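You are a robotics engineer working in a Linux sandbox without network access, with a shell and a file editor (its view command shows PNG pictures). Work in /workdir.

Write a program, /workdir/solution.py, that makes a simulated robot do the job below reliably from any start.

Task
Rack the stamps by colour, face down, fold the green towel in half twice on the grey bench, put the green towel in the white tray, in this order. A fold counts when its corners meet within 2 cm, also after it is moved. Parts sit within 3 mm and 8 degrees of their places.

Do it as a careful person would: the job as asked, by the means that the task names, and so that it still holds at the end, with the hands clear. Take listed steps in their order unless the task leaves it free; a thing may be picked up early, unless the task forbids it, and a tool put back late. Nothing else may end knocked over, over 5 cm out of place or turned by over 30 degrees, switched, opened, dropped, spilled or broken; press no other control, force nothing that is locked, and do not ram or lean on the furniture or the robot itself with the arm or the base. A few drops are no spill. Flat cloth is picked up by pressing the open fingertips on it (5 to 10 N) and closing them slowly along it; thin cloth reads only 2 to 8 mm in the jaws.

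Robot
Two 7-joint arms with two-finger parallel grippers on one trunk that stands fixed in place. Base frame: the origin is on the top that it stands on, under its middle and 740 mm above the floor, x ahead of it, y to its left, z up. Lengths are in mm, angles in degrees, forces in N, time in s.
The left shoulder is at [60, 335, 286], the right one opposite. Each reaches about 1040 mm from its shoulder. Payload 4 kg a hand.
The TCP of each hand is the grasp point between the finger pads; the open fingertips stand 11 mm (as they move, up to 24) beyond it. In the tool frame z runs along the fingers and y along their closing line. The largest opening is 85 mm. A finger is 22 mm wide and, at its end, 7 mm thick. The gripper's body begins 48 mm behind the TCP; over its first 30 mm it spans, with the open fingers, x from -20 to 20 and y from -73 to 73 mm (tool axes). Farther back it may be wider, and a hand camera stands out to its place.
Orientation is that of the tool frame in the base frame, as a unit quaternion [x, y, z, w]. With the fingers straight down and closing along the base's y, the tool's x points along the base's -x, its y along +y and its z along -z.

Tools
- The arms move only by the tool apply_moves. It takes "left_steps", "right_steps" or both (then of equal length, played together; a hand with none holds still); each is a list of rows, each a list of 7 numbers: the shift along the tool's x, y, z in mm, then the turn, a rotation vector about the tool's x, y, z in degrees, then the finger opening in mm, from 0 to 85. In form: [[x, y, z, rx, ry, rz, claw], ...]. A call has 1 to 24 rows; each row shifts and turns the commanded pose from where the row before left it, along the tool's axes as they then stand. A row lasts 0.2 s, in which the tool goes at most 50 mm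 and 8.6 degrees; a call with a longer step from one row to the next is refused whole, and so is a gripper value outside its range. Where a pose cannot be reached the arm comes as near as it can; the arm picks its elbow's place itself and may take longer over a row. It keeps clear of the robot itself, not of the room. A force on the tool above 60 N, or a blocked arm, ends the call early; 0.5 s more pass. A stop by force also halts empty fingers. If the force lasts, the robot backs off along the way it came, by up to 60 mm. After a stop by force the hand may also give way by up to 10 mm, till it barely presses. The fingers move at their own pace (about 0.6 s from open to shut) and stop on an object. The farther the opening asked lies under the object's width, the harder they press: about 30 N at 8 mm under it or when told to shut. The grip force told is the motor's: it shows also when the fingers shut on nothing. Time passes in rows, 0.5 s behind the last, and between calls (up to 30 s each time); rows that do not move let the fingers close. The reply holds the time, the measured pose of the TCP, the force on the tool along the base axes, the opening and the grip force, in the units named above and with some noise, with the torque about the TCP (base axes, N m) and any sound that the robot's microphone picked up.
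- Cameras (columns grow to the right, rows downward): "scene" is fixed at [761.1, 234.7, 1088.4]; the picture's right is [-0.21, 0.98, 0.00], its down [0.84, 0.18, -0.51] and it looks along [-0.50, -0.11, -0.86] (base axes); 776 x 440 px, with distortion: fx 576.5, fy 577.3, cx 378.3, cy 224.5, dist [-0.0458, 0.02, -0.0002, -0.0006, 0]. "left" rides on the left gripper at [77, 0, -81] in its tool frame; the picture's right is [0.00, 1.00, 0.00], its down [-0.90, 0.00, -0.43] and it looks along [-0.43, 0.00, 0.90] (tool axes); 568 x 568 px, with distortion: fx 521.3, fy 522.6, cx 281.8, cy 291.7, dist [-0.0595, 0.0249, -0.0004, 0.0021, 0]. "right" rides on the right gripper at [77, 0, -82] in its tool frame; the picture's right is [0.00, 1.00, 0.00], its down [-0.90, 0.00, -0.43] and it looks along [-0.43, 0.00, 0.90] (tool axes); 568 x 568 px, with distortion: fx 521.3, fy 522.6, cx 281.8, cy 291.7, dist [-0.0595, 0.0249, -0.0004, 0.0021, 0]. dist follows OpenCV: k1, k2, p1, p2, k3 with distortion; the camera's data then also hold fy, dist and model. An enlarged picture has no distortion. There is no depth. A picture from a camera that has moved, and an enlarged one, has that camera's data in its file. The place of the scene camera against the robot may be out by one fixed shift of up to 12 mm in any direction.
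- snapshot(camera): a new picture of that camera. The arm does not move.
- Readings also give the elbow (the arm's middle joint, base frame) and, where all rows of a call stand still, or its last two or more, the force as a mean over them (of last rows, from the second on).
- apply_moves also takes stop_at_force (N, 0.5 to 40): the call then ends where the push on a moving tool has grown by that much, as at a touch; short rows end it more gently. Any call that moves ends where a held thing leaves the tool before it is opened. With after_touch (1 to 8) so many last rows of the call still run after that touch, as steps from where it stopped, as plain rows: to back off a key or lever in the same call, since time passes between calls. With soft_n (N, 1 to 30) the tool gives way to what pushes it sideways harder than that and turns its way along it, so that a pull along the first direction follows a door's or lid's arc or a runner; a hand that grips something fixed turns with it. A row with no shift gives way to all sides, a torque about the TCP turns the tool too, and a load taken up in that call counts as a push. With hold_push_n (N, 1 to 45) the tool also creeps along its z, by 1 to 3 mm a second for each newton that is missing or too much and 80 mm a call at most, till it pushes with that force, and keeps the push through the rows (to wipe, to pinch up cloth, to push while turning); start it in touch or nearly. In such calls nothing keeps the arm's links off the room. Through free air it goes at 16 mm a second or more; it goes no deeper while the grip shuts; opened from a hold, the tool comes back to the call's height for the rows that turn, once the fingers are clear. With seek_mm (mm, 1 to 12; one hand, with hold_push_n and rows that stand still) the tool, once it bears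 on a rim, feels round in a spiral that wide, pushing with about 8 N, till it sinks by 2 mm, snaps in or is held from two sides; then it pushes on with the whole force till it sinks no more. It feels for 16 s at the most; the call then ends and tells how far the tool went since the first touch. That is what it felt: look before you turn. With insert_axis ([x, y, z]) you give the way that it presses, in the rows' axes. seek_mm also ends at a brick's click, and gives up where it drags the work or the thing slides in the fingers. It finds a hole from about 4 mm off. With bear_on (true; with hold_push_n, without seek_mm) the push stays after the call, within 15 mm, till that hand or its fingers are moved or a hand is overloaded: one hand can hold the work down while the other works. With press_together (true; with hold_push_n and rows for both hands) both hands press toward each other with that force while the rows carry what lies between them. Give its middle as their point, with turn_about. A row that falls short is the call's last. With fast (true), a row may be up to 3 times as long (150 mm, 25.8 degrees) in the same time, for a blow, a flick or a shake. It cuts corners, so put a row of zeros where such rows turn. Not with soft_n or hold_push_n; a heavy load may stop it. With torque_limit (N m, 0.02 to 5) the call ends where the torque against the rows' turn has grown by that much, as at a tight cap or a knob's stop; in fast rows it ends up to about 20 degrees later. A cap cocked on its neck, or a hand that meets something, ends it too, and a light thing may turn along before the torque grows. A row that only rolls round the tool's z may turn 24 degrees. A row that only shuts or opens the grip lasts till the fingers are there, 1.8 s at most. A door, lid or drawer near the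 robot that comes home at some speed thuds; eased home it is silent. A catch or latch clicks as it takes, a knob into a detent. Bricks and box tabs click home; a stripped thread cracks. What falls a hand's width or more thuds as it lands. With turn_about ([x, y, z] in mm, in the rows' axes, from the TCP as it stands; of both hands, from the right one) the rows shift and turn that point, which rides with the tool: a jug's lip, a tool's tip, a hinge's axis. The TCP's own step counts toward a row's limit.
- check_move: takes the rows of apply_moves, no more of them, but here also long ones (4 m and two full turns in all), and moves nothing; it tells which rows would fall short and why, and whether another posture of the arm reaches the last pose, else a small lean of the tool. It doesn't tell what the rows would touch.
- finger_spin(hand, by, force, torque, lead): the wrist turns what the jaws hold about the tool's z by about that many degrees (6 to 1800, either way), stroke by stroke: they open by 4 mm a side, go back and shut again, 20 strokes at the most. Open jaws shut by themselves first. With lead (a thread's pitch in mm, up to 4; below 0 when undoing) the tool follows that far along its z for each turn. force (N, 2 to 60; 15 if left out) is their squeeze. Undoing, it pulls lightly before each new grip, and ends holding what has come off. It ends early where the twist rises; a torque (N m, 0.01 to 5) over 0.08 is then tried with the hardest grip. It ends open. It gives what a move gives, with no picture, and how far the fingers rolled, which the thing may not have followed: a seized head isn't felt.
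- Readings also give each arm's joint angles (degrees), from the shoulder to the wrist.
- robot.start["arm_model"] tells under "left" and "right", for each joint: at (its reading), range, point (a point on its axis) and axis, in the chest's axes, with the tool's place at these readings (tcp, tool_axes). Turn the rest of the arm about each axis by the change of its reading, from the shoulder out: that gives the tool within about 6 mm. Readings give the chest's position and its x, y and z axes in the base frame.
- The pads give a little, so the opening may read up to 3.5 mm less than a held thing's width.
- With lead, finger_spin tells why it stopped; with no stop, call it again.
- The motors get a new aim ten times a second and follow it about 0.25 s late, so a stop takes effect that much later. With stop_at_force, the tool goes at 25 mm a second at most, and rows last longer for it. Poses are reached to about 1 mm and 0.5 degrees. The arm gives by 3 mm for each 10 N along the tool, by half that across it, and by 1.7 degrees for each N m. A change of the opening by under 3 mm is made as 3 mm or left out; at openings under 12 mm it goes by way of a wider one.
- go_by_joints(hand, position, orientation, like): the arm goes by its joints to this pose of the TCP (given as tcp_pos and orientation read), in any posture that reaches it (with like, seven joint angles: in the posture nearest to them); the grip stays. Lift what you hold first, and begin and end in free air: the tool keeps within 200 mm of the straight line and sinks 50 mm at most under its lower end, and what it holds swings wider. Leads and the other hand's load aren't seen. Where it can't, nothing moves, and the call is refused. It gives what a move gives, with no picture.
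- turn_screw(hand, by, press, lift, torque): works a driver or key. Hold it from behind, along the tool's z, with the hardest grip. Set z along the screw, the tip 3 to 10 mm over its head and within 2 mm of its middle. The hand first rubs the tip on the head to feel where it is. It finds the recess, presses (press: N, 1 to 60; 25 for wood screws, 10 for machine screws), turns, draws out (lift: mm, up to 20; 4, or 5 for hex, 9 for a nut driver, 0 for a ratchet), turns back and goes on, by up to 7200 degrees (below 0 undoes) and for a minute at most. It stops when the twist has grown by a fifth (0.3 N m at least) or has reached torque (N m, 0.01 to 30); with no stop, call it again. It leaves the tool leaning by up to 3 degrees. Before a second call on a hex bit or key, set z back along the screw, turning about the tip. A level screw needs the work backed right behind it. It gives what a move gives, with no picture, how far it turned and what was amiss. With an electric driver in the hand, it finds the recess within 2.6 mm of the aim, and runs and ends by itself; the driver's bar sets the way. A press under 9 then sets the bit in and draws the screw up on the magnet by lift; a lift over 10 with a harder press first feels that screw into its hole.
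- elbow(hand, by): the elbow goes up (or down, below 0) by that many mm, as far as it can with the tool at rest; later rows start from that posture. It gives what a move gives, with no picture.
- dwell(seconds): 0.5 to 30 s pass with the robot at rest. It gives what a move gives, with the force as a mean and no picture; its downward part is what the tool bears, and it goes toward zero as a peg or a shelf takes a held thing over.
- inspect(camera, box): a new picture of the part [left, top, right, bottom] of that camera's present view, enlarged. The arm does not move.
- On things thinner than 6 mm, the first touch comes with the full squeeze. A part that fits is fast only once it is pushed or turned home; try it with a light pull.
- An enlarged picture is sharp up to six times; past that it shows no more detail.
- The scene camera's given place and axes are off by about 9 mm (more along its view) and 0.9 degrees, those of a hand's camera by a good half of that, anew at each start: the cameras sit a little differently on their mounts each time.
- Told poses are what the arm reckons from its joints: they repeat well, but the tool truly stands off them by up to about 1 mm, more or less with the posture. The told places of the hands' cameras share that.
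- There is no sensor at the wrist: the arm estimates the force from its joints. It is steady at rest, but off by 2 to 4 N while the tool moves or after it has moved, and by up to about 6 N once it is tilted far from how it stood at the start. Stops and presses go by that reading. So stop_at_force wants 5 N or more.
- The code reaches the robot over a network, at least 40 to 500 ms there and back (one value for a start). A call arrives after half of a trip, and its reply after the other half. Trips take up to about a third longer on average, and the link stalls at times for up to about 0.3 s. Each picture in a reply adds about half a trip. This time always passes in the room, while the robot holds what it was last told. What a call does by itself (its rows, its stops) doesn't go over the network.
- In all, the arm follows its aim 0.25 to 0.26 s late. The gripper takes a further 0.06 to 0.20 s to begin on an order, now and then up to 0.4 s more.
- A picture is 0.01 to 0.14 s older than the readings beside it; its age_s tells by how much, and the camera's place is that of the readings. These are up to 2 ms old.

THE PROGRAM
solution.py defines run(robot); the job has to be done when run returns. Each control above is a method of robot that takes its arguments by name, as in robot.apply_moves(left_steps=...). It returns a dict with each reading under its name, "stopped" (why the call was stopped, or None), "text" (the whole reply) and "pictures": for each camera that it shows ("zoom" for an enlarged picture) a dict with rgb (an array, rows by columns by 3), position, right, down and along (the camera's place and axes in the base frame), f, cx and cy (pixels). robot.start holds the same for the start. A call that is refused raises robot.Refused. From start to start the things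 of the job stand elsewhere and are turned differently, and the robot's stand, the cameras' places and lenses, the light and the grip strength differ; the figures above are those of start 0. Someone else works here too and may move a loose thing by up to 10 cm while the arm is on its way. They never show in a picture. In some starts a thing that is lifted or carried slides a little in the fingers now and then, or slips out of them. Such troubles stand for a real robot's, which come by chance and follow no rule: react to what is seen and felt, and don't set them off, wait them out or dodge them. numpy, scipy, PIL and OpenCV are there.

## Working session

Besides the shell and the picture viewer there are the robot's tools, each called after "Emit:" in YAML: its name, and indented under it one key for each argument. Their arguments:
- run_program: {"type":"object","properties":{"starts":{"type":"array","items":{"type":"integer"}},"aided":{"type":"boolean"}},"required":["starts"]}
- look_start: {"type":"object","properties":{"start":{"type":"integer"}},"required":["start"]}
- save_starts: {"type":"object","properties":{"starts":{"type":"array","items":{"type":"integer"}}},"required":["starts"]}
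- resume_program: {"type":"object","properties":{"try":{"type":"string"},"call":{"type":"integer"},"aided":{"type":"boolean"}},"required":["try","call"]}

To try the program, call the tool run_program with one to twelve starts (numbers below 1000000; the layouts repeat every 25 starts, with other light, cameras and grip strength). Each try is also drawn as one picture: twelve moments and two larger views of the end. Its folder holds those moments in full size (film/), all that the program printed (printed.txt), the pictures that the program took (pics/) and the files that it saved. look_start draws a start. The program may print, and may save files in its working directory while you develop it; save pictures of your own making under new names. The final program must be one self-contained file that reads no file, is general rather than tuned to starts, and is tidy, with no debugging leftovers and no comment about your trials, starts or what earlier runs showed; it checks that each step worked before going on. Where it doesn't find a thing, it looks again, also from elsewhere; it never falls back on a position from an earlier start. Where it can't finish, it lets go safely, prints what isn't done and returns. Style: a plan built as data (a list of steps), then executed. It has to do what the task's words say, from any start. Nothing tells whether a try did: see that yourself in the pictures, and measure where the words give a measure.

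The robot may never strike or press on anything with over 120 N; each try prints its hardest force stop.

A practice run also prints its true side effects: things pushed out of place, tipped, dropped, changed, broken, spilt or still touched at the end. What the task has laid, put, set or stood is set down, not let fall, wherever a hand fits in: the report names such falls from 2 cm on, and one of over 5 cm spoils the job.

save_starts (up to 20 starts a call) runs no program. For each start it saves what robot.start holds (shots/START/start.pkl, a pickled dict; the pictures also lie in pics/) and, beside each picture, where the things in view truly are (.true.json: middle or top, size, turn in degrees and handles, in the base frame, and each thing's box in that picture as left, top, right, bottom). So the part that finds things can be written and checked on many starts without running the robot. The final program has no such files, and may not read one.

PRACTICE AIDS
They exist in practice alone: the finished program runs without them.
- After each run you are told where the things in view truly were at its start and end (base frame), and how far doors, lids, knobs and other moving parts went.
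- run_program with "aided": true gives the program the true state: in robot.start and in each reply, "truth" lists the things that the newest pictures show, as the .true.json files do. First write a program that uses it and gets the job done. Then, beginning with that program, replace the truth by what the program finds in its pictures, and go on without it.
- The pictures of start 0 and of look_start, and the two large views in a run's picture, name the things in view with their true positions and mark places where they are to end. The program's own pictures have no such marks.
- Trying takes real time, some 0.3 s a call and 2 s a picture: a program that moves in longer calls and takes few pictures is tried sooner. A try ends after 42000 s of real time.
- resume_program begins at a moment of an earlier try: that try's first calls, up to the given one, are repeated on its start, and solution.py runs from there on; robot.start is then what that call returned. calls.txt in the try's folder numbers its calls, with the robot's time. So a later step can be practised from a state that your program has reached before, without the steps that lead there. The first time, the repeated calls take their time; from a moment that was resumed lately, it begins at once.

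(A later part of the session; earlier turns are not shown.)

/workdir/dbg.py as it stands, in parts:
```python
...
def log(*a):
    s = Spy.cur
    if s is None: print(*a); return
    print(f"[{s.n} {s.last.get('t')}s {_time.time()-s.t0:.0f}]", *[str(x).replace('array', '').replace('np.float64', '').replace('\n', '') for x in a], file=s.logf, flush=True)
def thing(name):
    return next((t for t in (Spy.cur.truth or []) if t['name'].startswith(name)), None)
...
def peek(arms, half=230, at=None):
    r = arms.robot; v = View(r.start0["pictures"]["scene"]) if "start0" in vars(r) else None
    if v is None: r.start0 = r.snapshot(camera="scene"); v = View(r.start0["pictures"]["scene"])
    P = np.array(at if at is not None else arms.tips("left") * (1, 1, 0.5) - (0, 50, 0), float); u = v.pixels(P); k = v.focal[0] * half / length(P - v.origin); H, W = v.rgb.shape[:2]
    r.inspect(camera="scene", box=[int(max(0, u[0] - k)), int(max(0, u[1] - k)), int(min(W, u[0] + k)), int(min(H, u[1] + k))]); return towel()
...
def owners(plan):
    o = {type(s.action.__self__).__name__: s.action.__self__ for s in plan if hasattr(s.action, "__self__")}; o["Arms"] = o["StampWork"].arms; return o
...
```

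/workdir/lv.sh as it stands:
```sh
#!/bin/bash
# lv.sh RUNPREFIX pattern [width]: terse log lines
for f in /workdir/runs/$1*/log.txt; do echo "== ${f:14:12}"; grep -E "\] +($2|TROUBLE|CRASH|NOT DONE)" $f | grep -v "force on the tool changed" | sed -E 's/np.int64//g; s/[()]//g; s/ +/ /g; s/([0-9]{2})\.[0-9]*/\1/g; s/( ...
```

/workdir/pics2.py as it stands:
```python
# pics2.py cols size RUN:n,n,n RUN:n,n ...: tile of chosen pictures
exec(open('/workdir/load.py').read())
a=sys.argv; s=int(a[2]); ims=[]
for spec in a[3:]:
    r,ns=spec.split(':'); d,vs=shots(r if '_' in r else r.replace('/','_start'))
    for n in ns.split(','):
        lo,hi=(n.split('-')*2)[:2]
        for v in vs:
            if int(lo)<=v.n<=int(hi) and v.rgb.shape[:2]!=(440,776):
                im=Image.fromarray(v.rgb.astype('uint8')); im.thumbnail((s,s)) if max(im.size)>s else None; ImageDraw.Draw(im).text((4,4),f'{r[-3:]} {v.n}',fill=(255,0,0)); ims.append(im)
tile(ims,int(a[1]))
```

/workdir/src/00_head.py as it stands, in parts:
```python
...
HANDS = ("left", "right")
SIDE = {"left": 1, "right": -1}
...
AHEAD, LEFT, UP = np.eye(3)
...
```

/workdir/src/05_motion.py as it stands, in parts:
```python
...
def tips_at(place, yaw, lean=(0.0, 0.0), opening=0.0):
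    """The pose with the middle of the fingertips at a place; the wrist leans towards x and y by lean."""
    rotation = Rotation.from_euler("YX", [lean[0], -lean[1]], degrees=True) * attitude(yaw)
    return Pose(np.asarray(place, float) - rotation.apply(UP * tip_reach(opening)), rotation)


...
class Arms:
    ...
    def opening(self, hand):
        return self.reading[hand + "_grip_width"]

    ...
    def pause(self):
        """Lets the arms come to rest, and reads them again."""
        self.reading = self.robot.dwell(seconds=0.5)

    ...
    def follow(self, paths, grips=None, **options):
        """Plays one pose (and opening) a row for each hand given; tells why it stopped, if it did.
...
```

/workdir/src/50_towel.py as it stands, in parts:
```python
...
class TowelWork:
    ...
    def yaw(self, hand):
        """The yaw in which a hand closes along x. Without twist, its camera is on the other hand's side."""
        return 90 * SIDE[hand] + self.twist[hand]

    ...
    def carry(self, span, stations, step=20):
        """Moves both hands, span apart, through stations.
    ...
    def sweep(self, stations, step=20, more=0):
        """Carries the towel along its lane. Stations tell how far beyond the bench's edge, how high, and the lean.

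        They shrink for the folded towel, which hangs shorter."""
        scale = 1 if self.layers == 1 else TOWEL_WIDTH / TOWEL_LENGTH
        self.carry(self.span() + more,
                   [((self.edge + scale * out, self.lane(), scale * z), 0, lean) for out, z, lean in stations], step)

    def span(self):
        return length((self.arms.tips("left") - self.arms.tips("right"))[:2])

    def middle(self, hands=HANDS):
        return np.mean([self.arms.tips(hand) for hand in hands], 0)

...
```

```bash
cd /workdir && sed -n 283,362p src/50_towel.py && cat src/90_plan.py && cat src/40_towelvision.py
```

```text
    def take_short_side(self):
        """Lays the towel down from its diagonal. The hand farther from the upper layer's free corner changes to it."""
        arms, taut = self.arms, DIAGONAL - 2 * PINCH_DEPTH
        self.carry(min(self.span(), taut) - 10, [((300, 0, 200), 0, 25), ((260, 30, 290), 0, 40)], 30)
        self.stretch(taut, HANDS)
        self.carry(self.span() - 8, [((self.edge + 50, 70, 260), 0, 0), ((self.edge + 50, 70, 140), 0, 0),
                                     ((self.edge - 135, 70, 115), 1, 20), ((self.edge - 230, 70, 20), 2, 25)])
        self.place = np.array([self.edge - 100, 70, 0])
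        shape = Shape([arms.look_closely(self.place, 190)], arms.grey["scene"])

        def on_top(hand):
            corner = self.next_corner(shape, hand).place
            too_far = length(corner - arms.tips(hand)) > TOWEL_WIDTH + 25
            log("  top", hand, corner, too_far, shape.hem_strength(corner, -SIDE[hand] * np.arange(105, 156, 2)))
            return not too_far, shape.hem_strength(corner, -SIDE[hand] * np.arange(105, 156, 2))

        keeper = max(HANDS, key=on_top) if self.span() > TOWEL_LENGTH - 15 else "right"
        taker = other_than(keeper)
        self.spent += [arms.tips(hand) for hand in HANDS]
        self.kept = keeper
        self.release([taker], 10 * AHEAD)
        tip = self.next_corner(Shape([arms.look_down(taker, self.place, 380)], arms.grey[taker]), keeper)
        log("triangle", keeper, tip.place, length(tip.place - arms.tips(keeper)), towel())
        if not 160 < length(tip.place - arms.tips(keeper)) < TOWEL_WIDTH + 10:
            raise Trouble("the towel's short side does not lie free")
        self.lean_away(keeper, tip)
        self.limp = keeper if self.pinch(taker, tip) else taker
        self.kept = None
        arms.move({hand: arms.shifted(hand, 100 * UP) for hand in HANDS}, 30)
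        self.stretch(TOWEL_WIDTH - 55, [taker])
        if self.span() < TOWEL_WIDTH - 110:
            raise Trouble("the towel's short side does not come free")
        self.twist = {hand: 20 * SIDE[hand] for hand in HANDS}
        self.carry(self.span() - 3, [((350, 80, 280), 0, 20)], 30)
        self.spreads.append(0)

    def draw_in(self, z):
        """Hangs the towel from both hands and draws it in over the bench's edge, so that its lower side lies flat."""
        top = TOWEL_LENGTH + 5
        self.sweep([(-50, top, 10)], 30)
        self.sweep([(30, top, 0), (30, top - 80, 0), (-120, 230, 15), (-200, z, 25), (-280, z, 35)], 25)

    def spread(self):
        """Draws the towel in from its pinched side, and lets go only if the other side lies flat."""
        self.check_hold(*HANDS)
        self.draw_in(175)
        self.place = np.array([self.edge - 130, LANE, 0])
        self.flat_side(Shape([self.arms.look_closely(self.place, 210)], self.arms.grey["scene"]))
        self.lay_down()

    def lay_down(self):
        """Lays the held side down behind the flat one, by which the towel is taken next."""
        if not all(map(self.holds, HANDS)):
            return self.let_go()
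        self.sweep([(-265, 130, 25), (-215, 50, 30), (-185, 18, 45)])
        self.release(HANDS, 35 * AHEAD, 20, 0)
        self.spreads[-1] += 1

    def lies_out(self, shape, corner, ahead):
        """Whether a corner lies out flat: a rolled one looks blunt, or stays behind the hem beside it.

        Cloth that was handled much is allowed more."""
        slack = max(0, sum(self.spreads) - 4)
        log("  sharp", shape.around(corner, 45)[0], length(shape.on_hem(corner, ahead, 70) - corner))
        return (shape.around(corner, 45)[0] < 107.5 + slack
                and length(shape.on_hem(corner, ahead, 70) - corner) < 7.5 + slack / 2)

    def slide(self, ends, way, behind, lean=0):
        """Slides the towel, with the fingertips pressed on it behind the ends of a line on it.

        The way lists where the line's middle comes to, and how far the line is turned from the bench's edge there."""
        arms, opening, line = self.arms, 16, ends["left"] - ends["right"]
        way = np.array([(*(ends["right"] + line / 2)[:2], heading(line) - 90), *way])

        def on(hand, part, z):
            x, y, turn = (np.interp(part, np.linspace(0, 1, len(way)), column) for column in way.T)
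            place = (x, y, z) - behind * towards(turn) + SIDE[hand] * (length(line) / 2 - 25) * towards(turn + 90)
            return tips_at(place, self.yaw(hand) + turn, (tilt, lean + self.lean(hand)), opening)

# ---------------------------------------------------------------- the plan

# After trouble in a step its recovery runs, and the plan goes on from the step whose action is its fallback.
Step = namedtuple("Step", "aim action recovery fallback tries")


def make_plan(arms):
    stamps, towel = StampWork(arms), TowelWork(arms)
    return [
        Step("find the rack", stamps.find_rack, arms.pause, stamps.find_rack, 3),
        Step("rack the stamps by colour, face down", stamps.rack_all, stamps.let_go, stamps.rack_all, 10),
        Step("check the rack", stamps.check_rack, stamps.raise_fallen, stamps.rack_all, 4),
        Step("find the bench's front edge", towel.find_edge, arms.pause, towel.find_edge, 3),
        Step("bring in the right hand", stamps.hand_over, arms.pause, stamps.hand_over, 3),
        Step("take the towel by a corner", towel.take_corner, towel.let_go, towel.take_corner, 10),
        Step("take the opposite corner", towel.take_diagonal, towel.keep_corner, towel.take_corner, 15),
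        Step("take the towel by a short side", towel.take_short_side, towel.keep_corner, towel.take_corner, 15),
        Step("spread the towel", towel.spread, towel.keep_corner, towel.take_corner, 15),
        Step("find the towel's flat side", towel.find_hem, towel.let_go, towel.take_corner, 12),
        Step("take the towel's flat side", towel.take_hem, towel.let_go, towel.find_hem, 12),
        Step("lay half of the towel down", towel.lay_half, towel.lay_down, towel.find_hem, 30),
        Step("fold the towel in half", towel.lay_over, towel.let_go, towel.take_corner, 5),
        Step("turn the folded towel", towel.turn_round, towel.let_go, towel.check_first_fold, 5),
        Step("check the first fold", towel.check_first_fold, towel.let_go, towel.take_corner, 5),
        Step("fold the towel in half again", towel.fold_twice, towel.let_go, towel.check_first_fold, 6),
        Step("check the second fold", towel.check_second_fold, towel.let_go, towel.take_corner, 4),
        Step("put the towel in the tray", towel.put_in_tray, towel.let_go, towel.check_second_fold, 5),
        Step("check the towel in the tray", towel.check_tray, towel.let_go, towel.take_corner, 4),
    ]


def execute(plan, troubles, at=0):
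    """Works through a plan; gives the steps that are not done."""
    failures = [0] * len(plan)
    while at < len(plan):
        step = plan[at]
        mark(at, plan)  #dev
        try:
            step.action()
            at += 1
        except troubles as trouble:
            print(f"{step.aim}: {trouble}")
            log("TROUBLE", step.aim, trouble)
            try:
                step.recovery()
            except troubles as further:
                print(f"while letting go: {further}")
                log("TROUBLE2", further)
            failures[at] += 1
            if failures[at] >= step.tries:
                break
            at = [other.action for other in plan].index(step.fallback)
    return plan[at:]


def run(robot):
    for step in execute(make_plan(Arms(robot)), (Trouble, robot.Refused, ValueError, IndexError)):
        print("not done:", step.aim)
# ---------------------------------------------------------------- finding the towel, the tray and the bench's edge

CLOTH_LEVEL = 2.0
GREEN = 0.065

# A point where the towel's outline sticks out, the angle that the cloth fills there, and the way into it.
Tip = namedtuple("Tip", "place angle inward")


def greenness(view, grey):
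    """For each pixel, how far green outweighs both red and blue, against the bench's grey."""
    logs = np.log((cv2.GaussianBlur(view.rgb, (0, 0), 1.0) / grey * np.mean(grey)) + 4).astype(np.float32)
    return logs[..., 1] - np.maximum(logs[..., 0], logs[..., 2])


class Shape:
    """The outline of the towel on the bench, as one or more pictures from above show it."""

    def __init__(self, views, grey, level=CLOTH_LEVEL):
        self.grid = Grid((-150, BENCH_LOW[1]), BENCH_HIGH + (130, 0), level, 1.0)
        seen, bare = np.zeros((2, *self.grid.shape), bool)
        self.shade = np.zeros(self.grid.shape)
        for view in views:
            sees = view.sees(self.grid.points)
            self.shade[~seen] = np.log(view.sample(self.grid.points).sum(2) + 10)[~seen]
            seen |= sees
            bare |= sees & (view.sample(self.grid.points, greenness(view, grey)) < GREEN)
        green = ndimage.binary_closing(seen & ~bare, iterations=2)
        labels, _ = ndimage.label(ndimage.binary_opening(green))
        sizes = np.bincount(labels.ravel(), minlength=2)[1:]
        self.mask = ndimage.binary_fill_holes(labels == 1 + sizes.argmax())
        self.points = self.grid.points[self.mask] * (1, 1, 0)
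        self.area = len(self.points) * self.grid.cell ** 2
        rim = self.mask & ~ndimage.binary_erosion(self.mask)
        hidden = ndimage.binary_dilation(~seen, iterations=3)
        self.outline = self.grid.points[rim & ~hidden] * (1, 1, 0)
        self.cut = self.grid.points[rim & hidden] * (1, 1, 0)

    def around(self, place, radius):
        """The angle that the cloth fills round a place, and the way into the middle of that cloth."""
        offsets = self.points - at_height(place, 0)
        near = offsets[length(offsets) < radius]
        return 360 * len(near) * self.grid.cell ** 2 / (np.pi * radius ** 2), unit(near.sum(0))

    def tips(self, radius=30):
        size = 2 * int(radius / self.grid.cell) + 1
        disc = cv2.getStructuringElement(cv2.MORPH_ELLIPSE, (size, size)).astype(np.float32)
        free = (1 - cv2.filter2D(self.mask.astype(np.float32), -1, disc / disc.sum())) * self.mask
        places = [at_height(self.grid.points[at], 0) for at in peaks(free, 0.6, size * 0.7)]
        return [Tip(place, *self.around(place, radius)) for place in places
                if length(self.cut - place).min(initial=99) > 15]

    def flaws(self, place):
        """How unlike a flat, square corner the cloth round a tip is."""
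        angles, ways = zip(*(self.around(place, radius) for radius in (25, 45, 70)))
        inner = ndimage.binary_erosion(self.mask & (length(self.grid.points - place) < 60), iterations=6)
        rumples = ndimage.gaussian_gradient_magnitude(self.shade, 1.5)[inner]
        return (np.abs(np.subtract(angles, 95)).mean() + 50 * length(ways[0] - ways[-1])
                + 500 * np.percentile(np.r_[rumples, 0.2], 95))

    def hem_strength(self, place, courses):
        """How plainly a hem runs across other cloth, from a corner along one of the courses."""
        inner = ndimage.binary_erosion(self.mask, iterations=7)
        best = 0.0
        for course in courses:
            along, aside = np.meshgrid(np.arange(10, 260.0), np.arange(-9, 10.0), indexing="ij")
            points = place + along[..., None] * towards(course) + aside[..., None] * towards(course + 90)
            at = np.moveaxis(self.grid.index(points), -1, 0)
            line = ndimage.gaussian_filter(ndimage.map_coordinates(self.shade, at, order=1), (8, 1), order=(0, 2))
            crossing = ndimage.map_coordinates(inner, at, order=0).all(1)
            best = max(best, line[crossing, 3:-3][:90].max(1).sum())
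        return best

    def crookedness(self, right, left):
        """How far the outline strays from a straight hem between two points, which has the cloth behind it."""
        ahead = np.cross(unit(left - right), UP)
        points = np.linspace(right, left, 30)[2:-2, None] + np.arange(-29.5, 30)[:, None] * ahead
        cloth = ndimage.map_coordinates(self.mask, np.moveaxis(self.grid.index(points), -1, 0), order=0)
        return np.abs(cloth.sum(1) - 30).max()

    def corner(self, outward, near=None):
        """Where the cloth (or the part of it near a place) sticks out farthest in a direction."""
        points = self.points if near is None else self.points[length(self.points - at_height(near, 0)) < 80]
        if not len(points):
            raise Trouble("a corner of the towel is not where it should be")
        out = points @ unit(outward)
        return points[out > out.max() - 2].mean(0) + 2 * unit(outward)

    def on_hem(self, corner, ahead, beside=40):
        """A corner, moved ahead as far as the hem beside it reaches: the corner itself may droop or be rolled."""
        offsets = self.points - corner
        return corner + ahead * (offsets[np.abs(offsets @ np.cross(UP, ahead)) < beside] @ ahead).max()

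    def front_corner(self, side, near):
        return self.on_hem(self.corner(AHEAD + side * LEFT, near), AHEAD)

    def is_folded(self, crease, size):
        """Whether the layers meet: then they fill a rectangle of a size, along and across the crease."""
        aside = np.cross(UP, crease)
        corners = np.array([[self.corner(end * crease + side * aside) for side in (1, -1)] for end in (1, -1)])
        width, depths = length(corners[1, 0] - corners[1, 1]), length(corners[0] - corners[1])
        log("fold is", width - size[0], depths - size[1], round(100 * self.area / size.prod()))
        return abs(width - size[0]) < 16 and np.abs(depths + 2 - size[1]).max() < 14 and self.area > 0.93 * size.prod()


def find_front_edge(view):
    """How far ahead the bench ends: the strongest step in colour that runs straight across the picture."""
    grid = Grid(view.origin - (110, 60, 0), view.origin + (130, 60, 0), 0, 0.5)
    step = ndimage.gaussian_filter(np.log(view.sample(grid.points) + 10), (1.5, 3, 0), order=(1, 0, 0))
    strength = np.median(length(step) * view.sees(grid.points), axis=1)
    return grid.points[strength.argmax(), 0, 0]


def rim_posts(middle, turn):
    """The tray's rim as a row of upright cylinders."""
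    around = np.clip(2 * circle_points(np.zeros(3), [1.0])[:, 0, :2], -1, 1) * TRAY_SIZE / 2
    return [(*(middle + x * towards(turn) + y * towards(turn + 90))[:2], 6, TRAY_HEIGHT) for x, y in around]


def find_tray(view):
    """The middle of the tray on the bench's left part and the heading of its long sides, from its bright rim."""
    grid = Grid((-30, 220), BENCH_HIGH + 60, TRAY_HEIGHT, 2.0)
    rim = cv2.morphologyEx(np.log(view.sample(grid.points).min(2) + 10), cv2.MORPH_TOPHAT, np.ones((7, 7)))
    rim = cv2.GaussianBlur(cv2.dilate(np.minimum(rim, 0.2) * view.sees(grid.points), np.ones((3, 3))), (0, 0), 1.0)
    stops = np.array([[1, 1], [1, 0], [1, -1], [0, -1], [-1, -1], [-1, 0], [-1, 1], [0, 1]]) * (TRAY_SIZE / 2 - 2)
    reach, best, found = int(length(stops[0]) / grid.cell) + 2, 0.035, None
    for turn in range(-90, 90, 2):
        ends = np.round(reach + stops @ [towards(turn)[1::-1], towards(turn + 90)[1::-1]] / grid.cell).astype(int)
        pieces = [cv2.line(np.zeros((2 * reach + 1,) * 2, np.float32), *ends[[k - 1, k]].tolist(), 1) for k in range(8)]
        fits = [cv2.filter2D(rim, -1, piece / piece.sum(), borderType=cv2.BORDER_CONSTANT) for piece in pieces]
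        score = 1 / np.mean(1 / np.maximum(fits, 0.01), 0)
        if score.max() > best:
            best, found = score.max(), (at_height(grid.place(np.unravel_index(score.argmax(), grid.shape)), 0), turn)
    return found
```

```bash
cd /workdir && cat x2.py && cat runs/072_start363/log.txt | tail -30; ls runs/072_start363; cat runs/072_start363/printed.txt | tail -30
```

```text
def see(arms, k=3, half=45):
    peek(arms, 300, (380, 70, 200)); P = np.array(thing("green towel")["own_corners"][k]); log("see", peek(arms, half, P))
def prepare(robot, arms, plan):
    t = owners(plan)["TowelWork"]; span = t.span()
    t.sweep([(-50, 470, 10)], 30); arms.pause(); arms.pause(); see(arms)
    for turn in (-50, 40):
        t.carry(span, [((390, 60, 470), turn, 10)], 30); arms.pause(); arms.pause(); see(arms)
    t.carry(span - 8, [((400, 70, 470), 0, 10)], 30)
    for shift, lean in ((np.array([60, 0, 0.]), 10), (np.array([0, 0, 70.]), 0), (np.array([45, 0, 50.]), 0)):
        mid = t.middle()
        def pose(hand, s): return tips_at(mid + s * shift + SIDE[hand] * (span - 8) / 2 * LEFT, t.yaw(hand), (10 - s * lean, 0))
        r = arms.follow({hand: [pose(hand, s) for s in (1, -1, 1, -1, 1, -1, 1, -1, 0)] for hand in HANDS}, fast=True)
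        log("shaken", r, arms.opening("left"), arms.opening("right")); peek(arms, 300, (380, 70, 250)); arms.pause(); arms.pause(); see(arms)
    raise KeyboardInterrupt
[545 981.3s 4]   [ease] left 7 8 [405. 205. 494.] [ 17.  17.   0.  52.  -3. 120.  71.]
[545 981.3s 4]   [ease] right 7 8 [405. -65. 494.] [ 34.  28.   0.  35.  -7. 125.  53.]
[546 984.2s 16] [399.5 -67.5 473.2] [20.7, 26.6, -27.7, 44.4, 4.9, 117.7, 45.3] 
[546 984.2s 16] CRASH an() + more,    ~~~~~~~~~~^^^^^^^^^^^^^^^^^^^^               [((self.edge + scale * out, self.lane(), scale * z), 0, lean) for out, z, lean in stations], step)               ^^^^^^^^^^^^^^^^^^^^^^^^^^^^^^^^^^^^^^^^^^^^^^^^^^^^^^^^^^^^^^^^^^^^^^^^^^^^^^^^^^^^^^^^^^^^^^^^^^  File "solution.py", line 1234, in carry    self.arms.move({hand: [pose(hand, *station) for station in stations] for hand in HANDS}, step)    ~~~~~~~~~~~~~~^^^^^^^^^^^^^^^^^^^^^^^^^^^^^^^^^^^^^^^^^^^^^^^^^^^^^^^^^^^^^^^^^^^^^^^^^^^^^^^^  File "solution.py", line 288, in move    raise Trouble(f"the {hand} hand did not get to {goal.position.round()}")<run_path>.Trouble: the right hand did not get to [405. -65. 494.]
calls.txt
film
film.png
log.txt
marks.pkl
printed.txt
shots.pkl
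solution.py
```

```bash
cd /workdir && cat exp.py | head -120; cat resume.py; cat mk.sh; cat src/05_motion.py
```

```text
def run(robot):
    import traceback
    robot = Spy(robot); arms = Arms(robot); plan = make_plan(arms); at = 0
    if "RESUME" in globals():
        robot.n, at, state = RESUME; arms.reading = robot.dwell(seconds=0.5)
        for k, d in _pickle.loads(state).items(): vars(owners(plan)[k]).update(d)
    try:
        if "prepare" in globals(): prepare(robot, arms, plan)
        if "ONCE" in globals(): plan = [s._replace(tries=1) if k > 4 else s for k, s in enumerate(plan)]
        for step in execute(plan, (Trouble, robot.Refused, ValueError, IndexError), at)[:1]: log("NOT DONE", step.aim)
    except KeyboardInterrupt: log("CUT")
    except Exception: log("CRASH", traceback.format_exc()[-700:])
    finally: robot.save(mount=arms.mount, grey=arms.grey, marks=MARKS)
# resume.py RUN STEP [k]: builds solution.py to go on from the k-th (default first) beginning of STEP in RUN
import sys,pickle,subprocess
d=pickle.load(open(f'/workdir/runs/{sys.argv[1]}/marks.pkl','rb')); m=[x for x in d['marks'] if x[1]==int(sys.argv[2])][int(sys.argv[3]) if len(sys.argv)>3 else 0]
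open('/workdir/_state.py','w').write(f'RESUME = {m!r}\n'); import os; subprocess.run(['/workdir/mk.sh','_state.py '+os.environ.get('X','')+' exp.py']); print('call',m[0])
#!/bin/bash
# development build: sources + spy + experiment
cd /workdir; (for f in src/[0-9]*.py dbg.py ${1:-exp.py}; do cat $f; echo; echo; done) > solution.py; python3 -m py_compile solution.py
# ---------------------------------------------------------------- arms

def other_than(hand):
    return HANDS[1 - HANDS.index(hand)]


def attitude(yaw, pitch=0.0, roll=0.0):
    """Fingers down, leaning by pitch so that the wrist lies towards yaw; the camera is opposite."""
    return Rotation.from_euler("ZYX", [yaw, pitch, roll], degrees=True) * FINGERS_DOWN


def angles_of(rotation):
    """A hand's yaw, and its leans about the base's x and y."""
    return (rotation * FINGERS_DOWN.inv()).as_euler("zxy", degrees=True)


def tips_at(place, yaw, lean=(0.0, 0.0), opening=0.0):
    """The pose with the middle of the fingertips at a place; the wrist leans towards x and y by lean."""
    rotation = Rotation.from_euler("YX", [lean[0], -lean[1]], degrees=True) * attitude(yaw)
    return Pose(np.asarray(place, float) - rotation.apply(UP * tip_reach(opening)), rotation)


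def looking_at(point, distance, yaw, pitch=CAMERA_LEAN, roll=0.0):
    """The pose from which the hand's camera has the point in the middle of its picture."""
    rotation = attitude(yaw, pitch, roll)
    sight = np.array([-np.sin(np.radians(CAMERA_LEAN)), 0, np.cos(np.radians(CAMERA_LEAN))])
    return Pose(np.asarray(point, float) - rotation.apply(CAMERA_AT + distance * sight), rotation)


def raised(pose, height):
    return Pose(pose.position + height * UP, pose.rotation)


def turned(rotation, degrees):
    return Rotation.from_rotvec(degrees * UP, degrees=True) * rotation


def wrist_of(pose):
    return pose.position - pose.rotation.apply(WRIST * UP)


def posture(hand, pose):
    """The joint angles that reach a pose with the elbow up."""
    wrist = wrist_of(pose) - SHOULDER[hand]
    bend = np.arccos(np.clip((wrist @ wrist - UPPER_ARM ** 2 - FOREARM ** 2) / (2 * UPPER_ARM * FOREARM), -1, 1))
    lean = (np.arctan2(length(wrist[:2]), wrist[2])
            - np.arctan2(FOREARM * np.sin(bend), UPPER_ARM + FOREARM * np.cos(bend)))
    forearm = Rotation.from_euler("ZY", [np.radians(heading(wrist)), lean + bend])
    rest = (forearm.inv() * pose.rotation * Rotation.from_rotvec(np.pi * UP)).as_euler("ZYZ", degrees=True)
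    if abs(rest[0]) > 100:
        rest = [wrapped(rest[0] + 180), -rest[1], wrapped(rest[2] + 180)]
    side = SIDE[hand]
    return np.array([-side * heading(wrist), np.degrees(lean), 0.0, np.degrees(bend),
                     side * rest[0], rest[1], side * rest[2]])


def ease(hand, pose):
    """How many degrees a pose leaves before a joint's end or an awkward posture."""
    q = posture(hand, pose)
    return min(q[1], q[3] - 20, 143 - q[3], 100 - abs(q[4]), q[5] - 8, 115 - q[5], 165 - abs(q[6]))


def turn_between(hand, start, goal, last_joint=None):
    """The change of yaw and leans between two poses, the way round that the last joint allows."""
    turn = wrapped(angles_of(goal.rotation) - angles_of(start.rotation))
    before, after = posture(hand, start), posture(hand, goal)
    if last_joint is not None:
        before[6] = last_joint + wrapped(before[6] - last_joint)
    expected = -SIDE[hand] * (after - before)[[0, 6]].sum()
    turn[0] += 360 * round((expected - turn[0]) / 360)
    return turn


def between(start, goal, turn, part):
    return Pose(start.position + part * (goal.position - start.position),
                Rotation.from_euler("zxy", angles_of(start.rotation) + part * turn, degrees=True) * FINGERS_DOWN)


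def roomy(hand, pose):
    """The pose, moved away from the shoulder where the upper arm would stand upright and the elbow swing."""
    q = posture(hand, pose)
    return Pose(pose.position + 6 * max(0, 12 - q[1]) * towards(-SIDE[hand] * q[0]), pose.rotation)


def tip_reach(opening):
    """How far the fingertips stand beyond the TCP: they advance as they shut."""
    return float(np.interp(opening, [0, 20, 40, 60, 85], [24.0, 23.6, 22.0, 18.5, 11.0]))


def hand_spheres(opening):
    """Spheres (x, y, z, radius in the tool frame) that fill the fingers, and the rest of the hand."""
    tip, half = tip_reach(opening), opening / 2
    fingers = [(x, side * (half + r), tip - back, r) for side in (-1, 1) for x in (-7, 0, 7)
               for back, r in ((3.5, 3.5), (12, 4.5), (22, 5.5), (32, 7))]
    rest = [(0, side * y, z, r) for side in (-1, 1)
            for y, z, r in ((half + 14, tip - 50, 16), (half / 2 + 34, -60, 22))]
    rest += [(0, 0, -80, 36), (0, 0, -120, 42), (84, 0, -94, 24), (-50, 0, -100, 24), (0, 0, -WRIST, 66)]
    rest += [(60, y, -165, 26) for y in (-30, 0, 30)] + [(0, 0, z, 46) for z in (-170, -215, -260)]
    return np.array(fingers, float), np.array(rest, float)


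def fixed_posts(hand):
    """The pole and the other arm's base, as upright cylinders (x, y, radius, height)."""
    x, y = SHOULDER[hand][:2]
    return [(0, 0, 62, 170), (0, 0, 25, 1500), (x, -y, 48, 230), (x, -y, 64, 760)]


def clearance(pose, opening, posts):
    """The least gap between the hand and the wall or upright cylinders."""
    posts, gaps = np.array(posts, float), []
    for spheres, spare in zip(hand_spheres(opening), (0, 4)):
        points = pose.position + pose.rotation.apply(spheres[:, :3])
        beside = length(points[:, None, :2] - posts[:, :2]) - posts[:, 2]
        above = points[:, None, 2] - posts[:, 3]
        apart = np.where((beside > 0) & (above > 0), np.hypot(beside, above), np.maximum(beside, above))
        apart = np.minimum(apart.min(1), points[:, 1] - BENCH_LOW[1])
        gaps.append((apart - spheres[:, 3]).min() - spare)
    return min(gaps)


def hand_gap(pose, other):
    """The least gap between the bodies of two hands."""
    spheres = hand_spheres(WIDE / 2)[1]
    first, second = (each.position + each.rotation.apply(spheres[:, :3]) for each in (pose, other))
    return (length(first[:, None] - second) - spheres[:, 3, None] - spheres[:, 3]).min()


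class Arms:
    """Moves the hands through poses given in the base frame, and takes the pictures."""

    def __init__(self, robot):
        self.robot = robot
        self.reading = robot.start
        self.grip = {hand: WIDE for hand in HANDS}
        self.mount = {camera: np.zeros(6) for camera in (*HANDS, "scene")}
        self.grey = {}
        self.posts = []

    def pose(self, hand):
        return Pose(np.array(self.reading[hand + "_tcp_pos"], float),
                    Rotation.from_quat(self.reading[hand + "_orientation"]))

    def tips(self, hand):
        pose = self.pose(hand)
        return pose.position + pose.rotation.apply(UP * tip_reach(self.opening(hand)))

    def opening(self, hand):
        return self.reading[hand + "_grip_width"]

    def force(self, hand):
        return np.array(self.reading[hand + "_wrist_force"], float)

    def shifted(self, hand, shift):
        pose = self.pose(hand)
        return Pose(pose.position + shift, pose.rotation)

    def pause(self):
        """Lets the arms come to rest, and reads them again."""
        self.reading = self.robot.dwell(seconds=0.5)

    def look(self, camera):
        self.pause()
        fingers = (self.pose(camera), self.opening(camera)) if camera in HANDS else None
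        return View(self.robot.snapshot(camera=camera)["pictures"][camera], self.mount[camera], fingers)

    def look_closely(self, point, reach):
        """The scene camera's enlarged picture of the bench round a point."""
        scene = self.look("scene")
        self.grey["scene"] = bench_grey(scene)
        rim = np.clip(scene.pixels(circle_points(point, [reach])[:, 0]), 0, scene.rgb.shape[1::-1]).astype(int)
        return View(self.robot.inspect(camera="scene", box=np.r_[rim.min(0), rim.max(0)].tolist())["pictures"]["zoom"])

    def follow(self, paths, grips=None, **options):
        """Plays one pose (and opening) a row for each hand given; tells why it stopped, if it did.

        Beside the wall the calls are short, and the right elbow is brought back whenever it drifts out."""
        rows = {}
        for hand, path in paths.items():
            openings = np.broadcast_to((grips or {}).get(hand, self.grip[hand]), len(path))
            rows[hand] = [np.r_[a.rotation.inv().apply(b.position - a.position),
                                (a.rotation.inv() * b.rotation).as_rotvec(degrees=True), opening].tolist()
                          for a, b, opening in zip([self.pose(hand), *path], path, openings)]
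            self.grip[hand] = float(openings[-1])
        by_wall = not options and any(wrist_of(pose)[1] < BENCH_LOW[1] + 345 for pose in paths.get("right", ()))
        batch = 6 if by_wall else 24
        for first in range(0, len(next(iter(rows.values()))), batch):
            if "right" in rows and self.reading["right_elbow"][1] < BENCH_LOW[1] + 110:
                self.reading = self.robot.elbow(hand="right", by=150)
                log("elbow off wall", self.reading["right_elbow"])
            steps = {hand + "_steps": rows[hand][first:first + batch] for hand in rows}
            self.reading = self.robot.apply_moves(**steps, **options)
            if self.reading["stopped"]:
                break
        return self.reading["stopped"]

    def turn_to(self, hand, goal):
        return turn_between(hand, self.pose(hand), goal, self.reading[hand + "_joint angles"][6])

    def push(self, goals, step=40.0, grips=None, **options):
        """Goes straight from goal to goal (a pose or a list of them for each hand), at most step mm a row.

        grips gives one opening for a hand, or one for each goal. Tells why it stopped, if it did."""
        ways = {hand: [goal] if isinstance(goal, Pose) else list(goal) for hand, goal in goals.items()}
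        paths, counts = {hand: [] for hand in ways}, []
        for ends in zip(*ways.values()):
            legs = [(path[-1], end, turn_between(hand, path[-1], end)) if path
                    else (self.pose(hand), end, self.turn_to(hand, end))
                    for (hand, path), end in zip(paths.items(), ends)]
            counts.append(1 + int(max(max(length(b.position - a.position) / step, length(turn) / 6.5)
                                      for a, b, turn in legs)))
            for path, leg in zip(paths.values(), legs):
                path += [between(*leg, part) for part in np.linspace(0, 1, counts[-1] + 1)[1:]]
        openings = {hand: np.repeat(np.broadcast_to(grip, len(counts)), counts) for hand, grip in (grips or {}).items()}
        watch(self, paths)  #dev
        return self.follow(paths, openings, **options)

    def move(self, goals, step=40.0, grips=None):
        """Goes straight to the goals through free air."""
        stopped = self.push(goals, step, grips)
        if stopped:
            raise Trouble(stopped)
        for hand, goal in goals.items():
            goal = goal if isinstance(goal, Pose) else goal[-1]
            if self.miss(hand, goal) > 15:
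                log(self.pose(hand).position, self.reading[hand + "_joint angles"], self.reading["text"].split("chest axes")[1][60:])
                raise Trouble(f"the {hand} hand did not get to {goal.position.round()}")

    def raise_elbow(self, hand):
        """Brings an elbow that has drifted sideways back to the top."""
        if abs(self.reading[hand + "_joint angles"][2]) > 35:
            self.reading = self.robot.elbow(hand=hand, by=150)
            log("elbow", hand, self.reading[hand + "_joint angles"][:3])

    def travel(self, hand, goal, opening=WIDE, step=45.0):
        """Goes to a pose over the things on the bench; next to the wall or a post, the hand turns out in the open."""
        self.raise_elbow(hand)
        start, turn = self.pose(hand), self.turn_to(hand, goal)
        way = [roomy(hand, between(start, goal, turn, part)) for part in (0.25, 0.5, 0.75)] + [goal]
        gaps = [clearance(between(start, goal, turn, part), opening, fixed_posts(hand))
                for part in np.linspace(0, 1, 20)]
        if min(gaps) < min(25, gaps[0] - 1, gaps[-1] - 1):
            middle = np.clip((start.position + goal.position) / 2, (280, -180, 0), (450, 330, 0))
            middle[2] = max(start.position[2], goal.position[2]) + 10
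            way = [roomy(hand, Pose(middle, pose.rotation)) for pose in (start, *way)] + [goal]
        stopped = self.push({hand: way}, step, {hand: opening})
        if stopped:
            raise Trouble(stopped)
        if self.miss(hand, goal) > 15:
            log("travel fell short", hand, goal.position, self.reading[hand + "_joint angles"])
            self.push({hand: self.shifted(hand, 80 * UP)})
            self.swing(hand, raised(goal, 80))
            self.move({hand: goal})

    def look_down(self, hand, point, distance):
        """A picture of a point from above, from the easy pose that takes the least turning."""
        def merit(pose):
            gap = min(clearance(pose, WIDE, fixed_posts(hand)), hand_gap(pose, self.pose(other_than(hand))))
            room = min(ease(hand, pose), gap / 2, 15)
            return room - abs(self.turn_to(hand, pose)[0]) / 50 + length(angles_of(pose.rotation)[1:]) / 5

        poses = [looking_at(point, distance, yaw, pitch) for yaw in range(0, 360, 15) for pitch in (CAMERA_LEAN, 12)]
        self.travel(hand, max(poses, key=merit))
        return self.look(hand)

    def miss(self, hand, goal):
        """How far a hand stands from a pose, in mm or degrees."""
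        pose = self.pose(hand)
        return max(length(pose.position - goal.position), np.degrees((pose.rotation.inv() * goal.rotation).magnitude()))

    def settle(self, hand, goal):
        """Goes to a pose close by and corrects what the motors leave over."""
        for _ in range(4):
            self.pause()
            if self.miss(hand, goal) < 0.5:
                break
            self.move({hand: goal}, 10)

    def set_grip(self, grips, rows=1):
        """Changes the openings evenly over so many rows, with the hands at rest."""
        ramps = {hand: np.linspace(min(self.opening(hand), WIDE), grips[hand], rows + 1)[1:].clip(0, WIDE)
                 for hand in grips}
        self.follow({hand: [self.pose(hand)] * rows for hand in grips}, ramps)

    def swing(self, hand, goal):
        """Goes to a pose high in free air by the joints, ending with the elbow up."""
        self.reading = self.robot.go_by_joints(
            hand=hand, position=goal.position.tolist(), orientation=goal.rotation.as_quat().tolist(),
            like=posture(hand, goal).tolist())
        if self.reading["stopped"]:
            raise Trouble(self.reading["stopped"])

    def rest(self, hand):
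        """Takes an empty hand up and out of the other's way, and sets its elbow right if it has wandered."""
        goal = tips_at(RESTING_PLACE[hand], 135 * SIDE[hand])
        if self.miss(hand, goal) > 15:
            height = self.tips(hand)[2]
            if height < 95:
                self.move({hand: self.shifted(hand, (110 - height) * UP)}, 25, {hand: max(self.grip[hand], 30)})
            self.travel(hand, goal)
        if np.abs(posture(hand, goal) - self.reading[hand + "_joint angles"]).max() > 60:
            log("re-swing", hand, self.reading[hand + "_joint angles"])
            self.swing(hand, goal)
```

```bash
cd /workdir && cat dbg.py | head -80; cat > x2.py <<'EOF'
def see(arms, k=3, half=45):
    peek(arms, 300, (380, 70, 200)); P = np.array(thing("green towel")["own_corners"][k]); log("see", peek(arms, half, P))
def prepare(robot, arms, plan):
    t = owners(plan)["TowelWork"]; span = t.span()
    t.sweep([(-90, 420, 10)], 30); arms.pause(); arms.pause(); see(arms)
    for turn in (-40, 40):
        t.carry(span, [((350, 60, 420), turn, 10)], 30); arms.pause(); arms.pause(); see(arms)
    t.carry(span - 8, [((350, 70, 410), 0, 10)], 30)
    for shift, lean in ((np.array([50, 0, 0.]), 10), (np.array([0, 0, -60.]), 0)):
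        mid = t.middle()
        def pose(hand, s): return tips_at(mid + s * shift + SIDE[hand] * (span - 8) / 2 * LEFT, t.yaw(hand), (10 - s * lean, 0))
        r = arms.follow({hand: [pose(hand, s) for s in ((1, -1, 1, -1, 1, -1, 1, -1, 0) if lean else (1, 0, 1, 0, 1, 0))] for hand in HANDS}, fast=True)
        log("shaken", r, arms.opening("left"), arms.opening("right")); peek(arms, 300, (380, 70, 250)); arms.pause(); arms.pause(); see(arms)
    raise KeyboardInterrupt
EOF
X="x2.py" python3 resume.py 071_start363 11; ./lv.sh 071_start363 'hem|TROUBLE|face|ends|sharp' 190 | tail -30
```

```text
# ---- development only
import pickle as _pickle, time as _time
np.set_printoptions(precision=2, suppress=True, linewidth=220)
class Spy:
    cur = None
    def __init__(s, robot):
        s._r = robot; s.start = robot.start; s.Refused = robot.Refused; s.n = 0; s.shots = []; s.last = robot.start; s.truth = robot.start.get('truth'); Spy.cur = s; s.tag = ''; s.t0 = _time.time()
        s.logf = open('log.txt', 'w')
    def __getattr__(s, name):
        f = getattr(s._r, name)
        def call(**kw):
            r = f(**kw); s.n += 1
            if 'left_tcp_pos' in r: s.last = r
            if 'right_elbow' in r and r['right_elbow'][1] < -345 and name != 'dwell': log('  [wall]', r['right_elbow'], r['right_tcp_pos'])
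            if r.get('stopped'): log('  [stop]', r['stopped'][:110])
            for k in r:
                if 'sound' in k or 'hear' in k: log('  [sound]', k, r[k])
            for c, p in (r.get('pictures') or {}).items():
                s.truth = r.get('truth')
                s.shots.append(dict(n=s.n, cam=kw.get('camera', c), kind=c, tag=s.tag, pic=dict(p, rgb=cv2.imencode('.jpg', np.ascontiguousarray(p['rgb'][..., ::-1]).astype('uint8'), [cv2.IMWRITE_JPEG_QUALITY, 95])[1]), truth=r.get('truth'), last={k: v for k, v in s.last.items() if k not in ('pictures', 'text', 'truth')}))
            return r
        return call
    def save(s, **extra):
        _pickle.dump(dict(shots=[x for x in s.shots if x['tag'] == '' or x['tag'] > 2], **extra), open('shots.pkl', 'wb')); _pickle.dump(extra, open('marks.pkl', 'wb')); s.logf.flush()
def log(*a):
    s = Spy.cur
    if s is None: print(*a); return
    print(f"[{s.n} {s.last.get('t')}s {_time.time()-s.t0:.0f}]", *[str(x).replace('array', '').replace('np.float64', '').replace('\n', '') for x in a], file=s.logf, flush=True)
def thing(name):
    return next((t for t in (Spy.cur.truth or []) if t['name'].startswith(name)), None)
def watch(arms, paths):
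    for h, path in paths.items():
        e = [ease(h, p) for p in path]; k = int(np.argmin(e)); q = arms.reading[h + "_joint angles"]
        if e[k] < 2: log("  [ease]", h, k, len(e), path[k].position.round(), posture(h, path[k]).round())
        if abs(q[2]) > 75 or q[1] < 0: log("  [joints]", h, q)
def towel():
    t = thing("green towel"); return t and "T" + str(np.array(t["own_corners"]).astype(int).tolist()).replace(" ", "")
def peek(arms, half=230, at=None):
    r = arms.robot; v = View(r.start0["pictures"]["scene"]) if "start0" in vars(r) else None
    if v is None: r.start0 = r.snapshot(camera="scene"); v = View(r.start0["pictures"]["scene"])
    P = np.array(at if at is not None else arms.tips("left") * (1, 1, 0.5) - (0, 50, 0), float); u = v.pixels(P); k = v.focal[0] * half / length(P - v.origin); H, W = v.rgb.shape[:2]
    r.inspect(camera="scene", box=[int(max(0, u[0] - k)), int(max(0, u[1] - k)), int(min(W, u[0] + k)), int(min(H, u[1] + k))]); return towel()
MARKS = []
def owners(plan):
    o = {type(s.action.__self__).__name__: s.action.__self__ for s in plan if hasattr(s.action, "__self__")}; o["Arms"] = o["StampWork"].arms; return o
def mark(at, plan):
    log("STEP", at, plan[at].aim); Spy.cur.tag = at
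    MARKS.append((Spy.cur.n, at, _pickle.dumps({k: {a: b for a, b in vars(o).items() if a not in ("arms", "robot", "reading", "hold")} for k, o in owners(plan).items()})))
    if at > globals().get("LAST", 99) or sum(m[1] == 5 for m in MARKS) > globals().get("CYCLES", 99): raise KeyboardInterrupt
def side_pose(target, hand="left", dist=480):
    best = None; sight = np.array([-np.sin(np.radians(CAMERA_LEAN)), 0, np.cos(np.radians(CAMERA_LEAN))])
    for az in (30, 45, 60, 75, 90):
        for el in (15, 30):
            for roll in (0, 90, 180, 270):
                r = attitude(az * SIDE[hand], 90 - el + CAMERA_LEAN) * Rotation.from_rotvec(sight * roll, degrees=True)
                p = Pose(np.array(target, float) - r.apply(CAMERA_AT + dist * sight), r); e = min(ease(hand, p), 10) - el / 10
                if best is None or e > best[0]: best = (e, p, az, el, roll)
    return best
call 544
1572 sharp 91 1.2
1572 sharp 91 0.4
1587 face [[-1.3,-2.8,-0.7],2.0,[0.2,-0.5,2.7],1.6]
1596 ends {[353,218],[332,-73]} 292 T[[275,-79,109],[275,217,108],[354,218,1],[318,-65,17]]
1596 sharp 95 4.4
1596 sharp 97 13
1596 TROUBLE lay half of the towel down a corner of the towel is rolled up
1604 hem [0.4,[333,-71],[353,218],12,[98,99]] T[[285,-79,3],[285,217,6],[354,218,1],[320,-67,13]]
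1604 TROUBLE find the towel's flat side the towel does not come smooth
1692 hem [0.6,[331,-119],[368,166],20,[107,94]] T[[175,-67,190],[163,209,188],[367,208,1],[331,-72,22]]
1703 hem [0.5,[340,-78],[367,207],15,[97,99]] T[[264,-78,7],[277,207,3],[367,208,1],[329,-73,20]]
1703 sharp 92 12
1703 sharp 96 7.2
1715 face [[-1.4,-2.1,-1.6],1.6,[-1.8,-0.6,1.7],2.8]
1724 ends {[374,172],[338,-123]} 298 T[[336,-119,8],[376,172,1],[276,213,109],[277,-66,95]]
1724 sharp 90 1.0
1724 sharp 68 0.4
1724 TROUBLE lay half of the towel down the towel does not lie down straight
1736 hem [0.2,[335,-119],[376,171],2,[87,90]] T[[336,-119,8],[376,172,1],[305,209,1],[303,-67,15]]
1736 sharp 83 0.7
1736 sharp 87 0.3
1751 face [[-0.8,-4.1,-1.5],2.0,[-2.,-0.5,2.6],1.6]
1760 ends {[345,227],[336,-63]} 290 T[[274,-78,110],[275,216,114],[345,228,1],[320,-57,14]]
1760 sharp 96 4.0
1760 sharp 93 12
1796 face [[-3.5,-3.,3.7],2.8,[-1.1,-0.8,4.4],2.4]
1804 ends {[353,158],[385,-33]} 194 T[[319,128,83],[349,159,1],[352,158,4],[319,97,83]]
1804 sharp 94 1.6
1804 sharp 95 3.1
1848 face [[-2.6,-2.8,2.6],4.4,[-3.9,0.5,6.9],4.8]
```

Emit:
resume_program:
  try: "071_start363"
  call: 544
  aided: true

```text
start 363: the program ran to its end; ended at 1013 s after 30 calls; force stops 0; side effects: clay towel is still touched; picture: runs/073_start363/film.png
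truly, at the start (base frame, mm): red clay stamp middle [337.0, -38.0, 25.0], turned -29.0 degrees; orange clay stamp middle [75.0, -256.0, 25.0], turned -54.0 degrees; yellow clay stamp middle [268.0, -307.0, 25.0], turned 21.0 degrees; green clay stamp middle [229.0, -112.0, 25.0], turned -45.0 degrees; blue clay stamp middle [226.0, -226.0, 25.0], turned 64.0 degrees; purple clay stamp middle [323.0, -157.0, 25.0], turned 66.0 degrees; pink clay stamp middle [367.0, -250.0, 25.0], turned 57.0 degrees; white clay stamp middle [240.0, -163.0, 25.0], turned 125.0 degrees; black clay stamp middle [240.0, 18.0, 25.0], turned -5.0 degrees; green towel middle [179.0, 123.0, 20.0], its own corners [[291.0, 185.0, 1.0], [193.0, 156.0, 1.0], [12.0, 123.0, 1.0], [120.0, 16.0, 1.0]], 27% lying open; towel tray top [250.0, 510.0, 4.0], turned 90.0 degrees
truly, at the end (base frame, mm): red clay stamp middle [96.0, -214.0, 33.0], turned -74.0 degrees; orange clay stamp middle [96.0, -170.0, 33.0], turned 64.0 degrees; yellow clay stamp middle [95.0, -127.0, 33.0], turned 21.0 degrees; green clay stamp middle [141.0, -214.0, 33.0], turned 59.0 degrees; blue clay stamp middle [140.0, -169.0, 33.0], turned 79.0 degrees; purple clay stamp middle [141.0, -126.0, 33.0], turned 52.0 degrees; pink clay stamp middle [184.0, -213.0, 33.0], turned 12.0 degrees; white clay stamp middle [184.0, -169.0, 33.0], turned 125.0 degrees; black clay stamp middle [184.0, -125.0, 33.0], turned 85.0 degrees; green towel middle [350.0, 72.0, 226.0], its own corners [[353.0, -71.0, 428.0], [353.0, 216.0, 427.0], [345.0, 218.0, 35.0], [374.0, -64.0, 67.0]], 8% lying open; towel tray top [250.0, 510.0, 4.0], turned 90.0 degrees
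```

```bash
cd /workdir && cat runs/073_start363/log.txt | cut -c1-200; python3 pics2.py 4 400 073/363:544-600
```

```text
[546 983.4s 13] hold [1.6, 1.6]
[551 985.7s 25] see T[[363,-76,437],[362,219,437],[338,215,46],[331,-63,79]]
[552 988.7s 33] hold [1.6, 1.6]
[556 991.1s 41] see T[[260,-51,438],[448,174,436],[427,184,48],[246,-30,79]]
[556 991.1s 41]   [ease] left 12 13 [267. 163. 444.] [ 33.  -0.   0.  83.  -6. 106.  16.]
[556 991.1s 41]   [ease] right 12 13 [441. -43. 444.] [ 33.  32.   0.  38.  -6. 118.  94.]
[557 995.3s 53] hold [1.6, 1.6]
[561 997.7s 60] see T[[446,-51,436],[258,174,440],[238,164,49],[412,-56,76]]
[561 997.7s 60]   [ease] left 0 7 [280. 168. 443.] [ 30.   1.   0.  82.  -5. 106.  24.]
[561 997.7s 60]   [joints] left [30.8, -0.2, -1.3, 82.5, -5.7, 106.0, 16.9]
[561 997.7s 60]   [ease] right 0 7 [428. -45. 442.] [ 34.  30.   0.  43.  -6. 116.  88.]
[562 1000.4s 67] hold [1.6, 1.6]
[563 1003.9s 79] shaken None 1.6 1.6
[568 1006.6s 88] see T[[354,-71,428],[353,216,428],[354,219,35],[382,-62,68]]
[569 1009.2s 94] shaken None 1.6 1.6
[574 1011.8s 103] see T[[353,-71,428],[353,216,427],[345,218,35],[374,-64,67]]
[574 1011.8s 103] CUT
```

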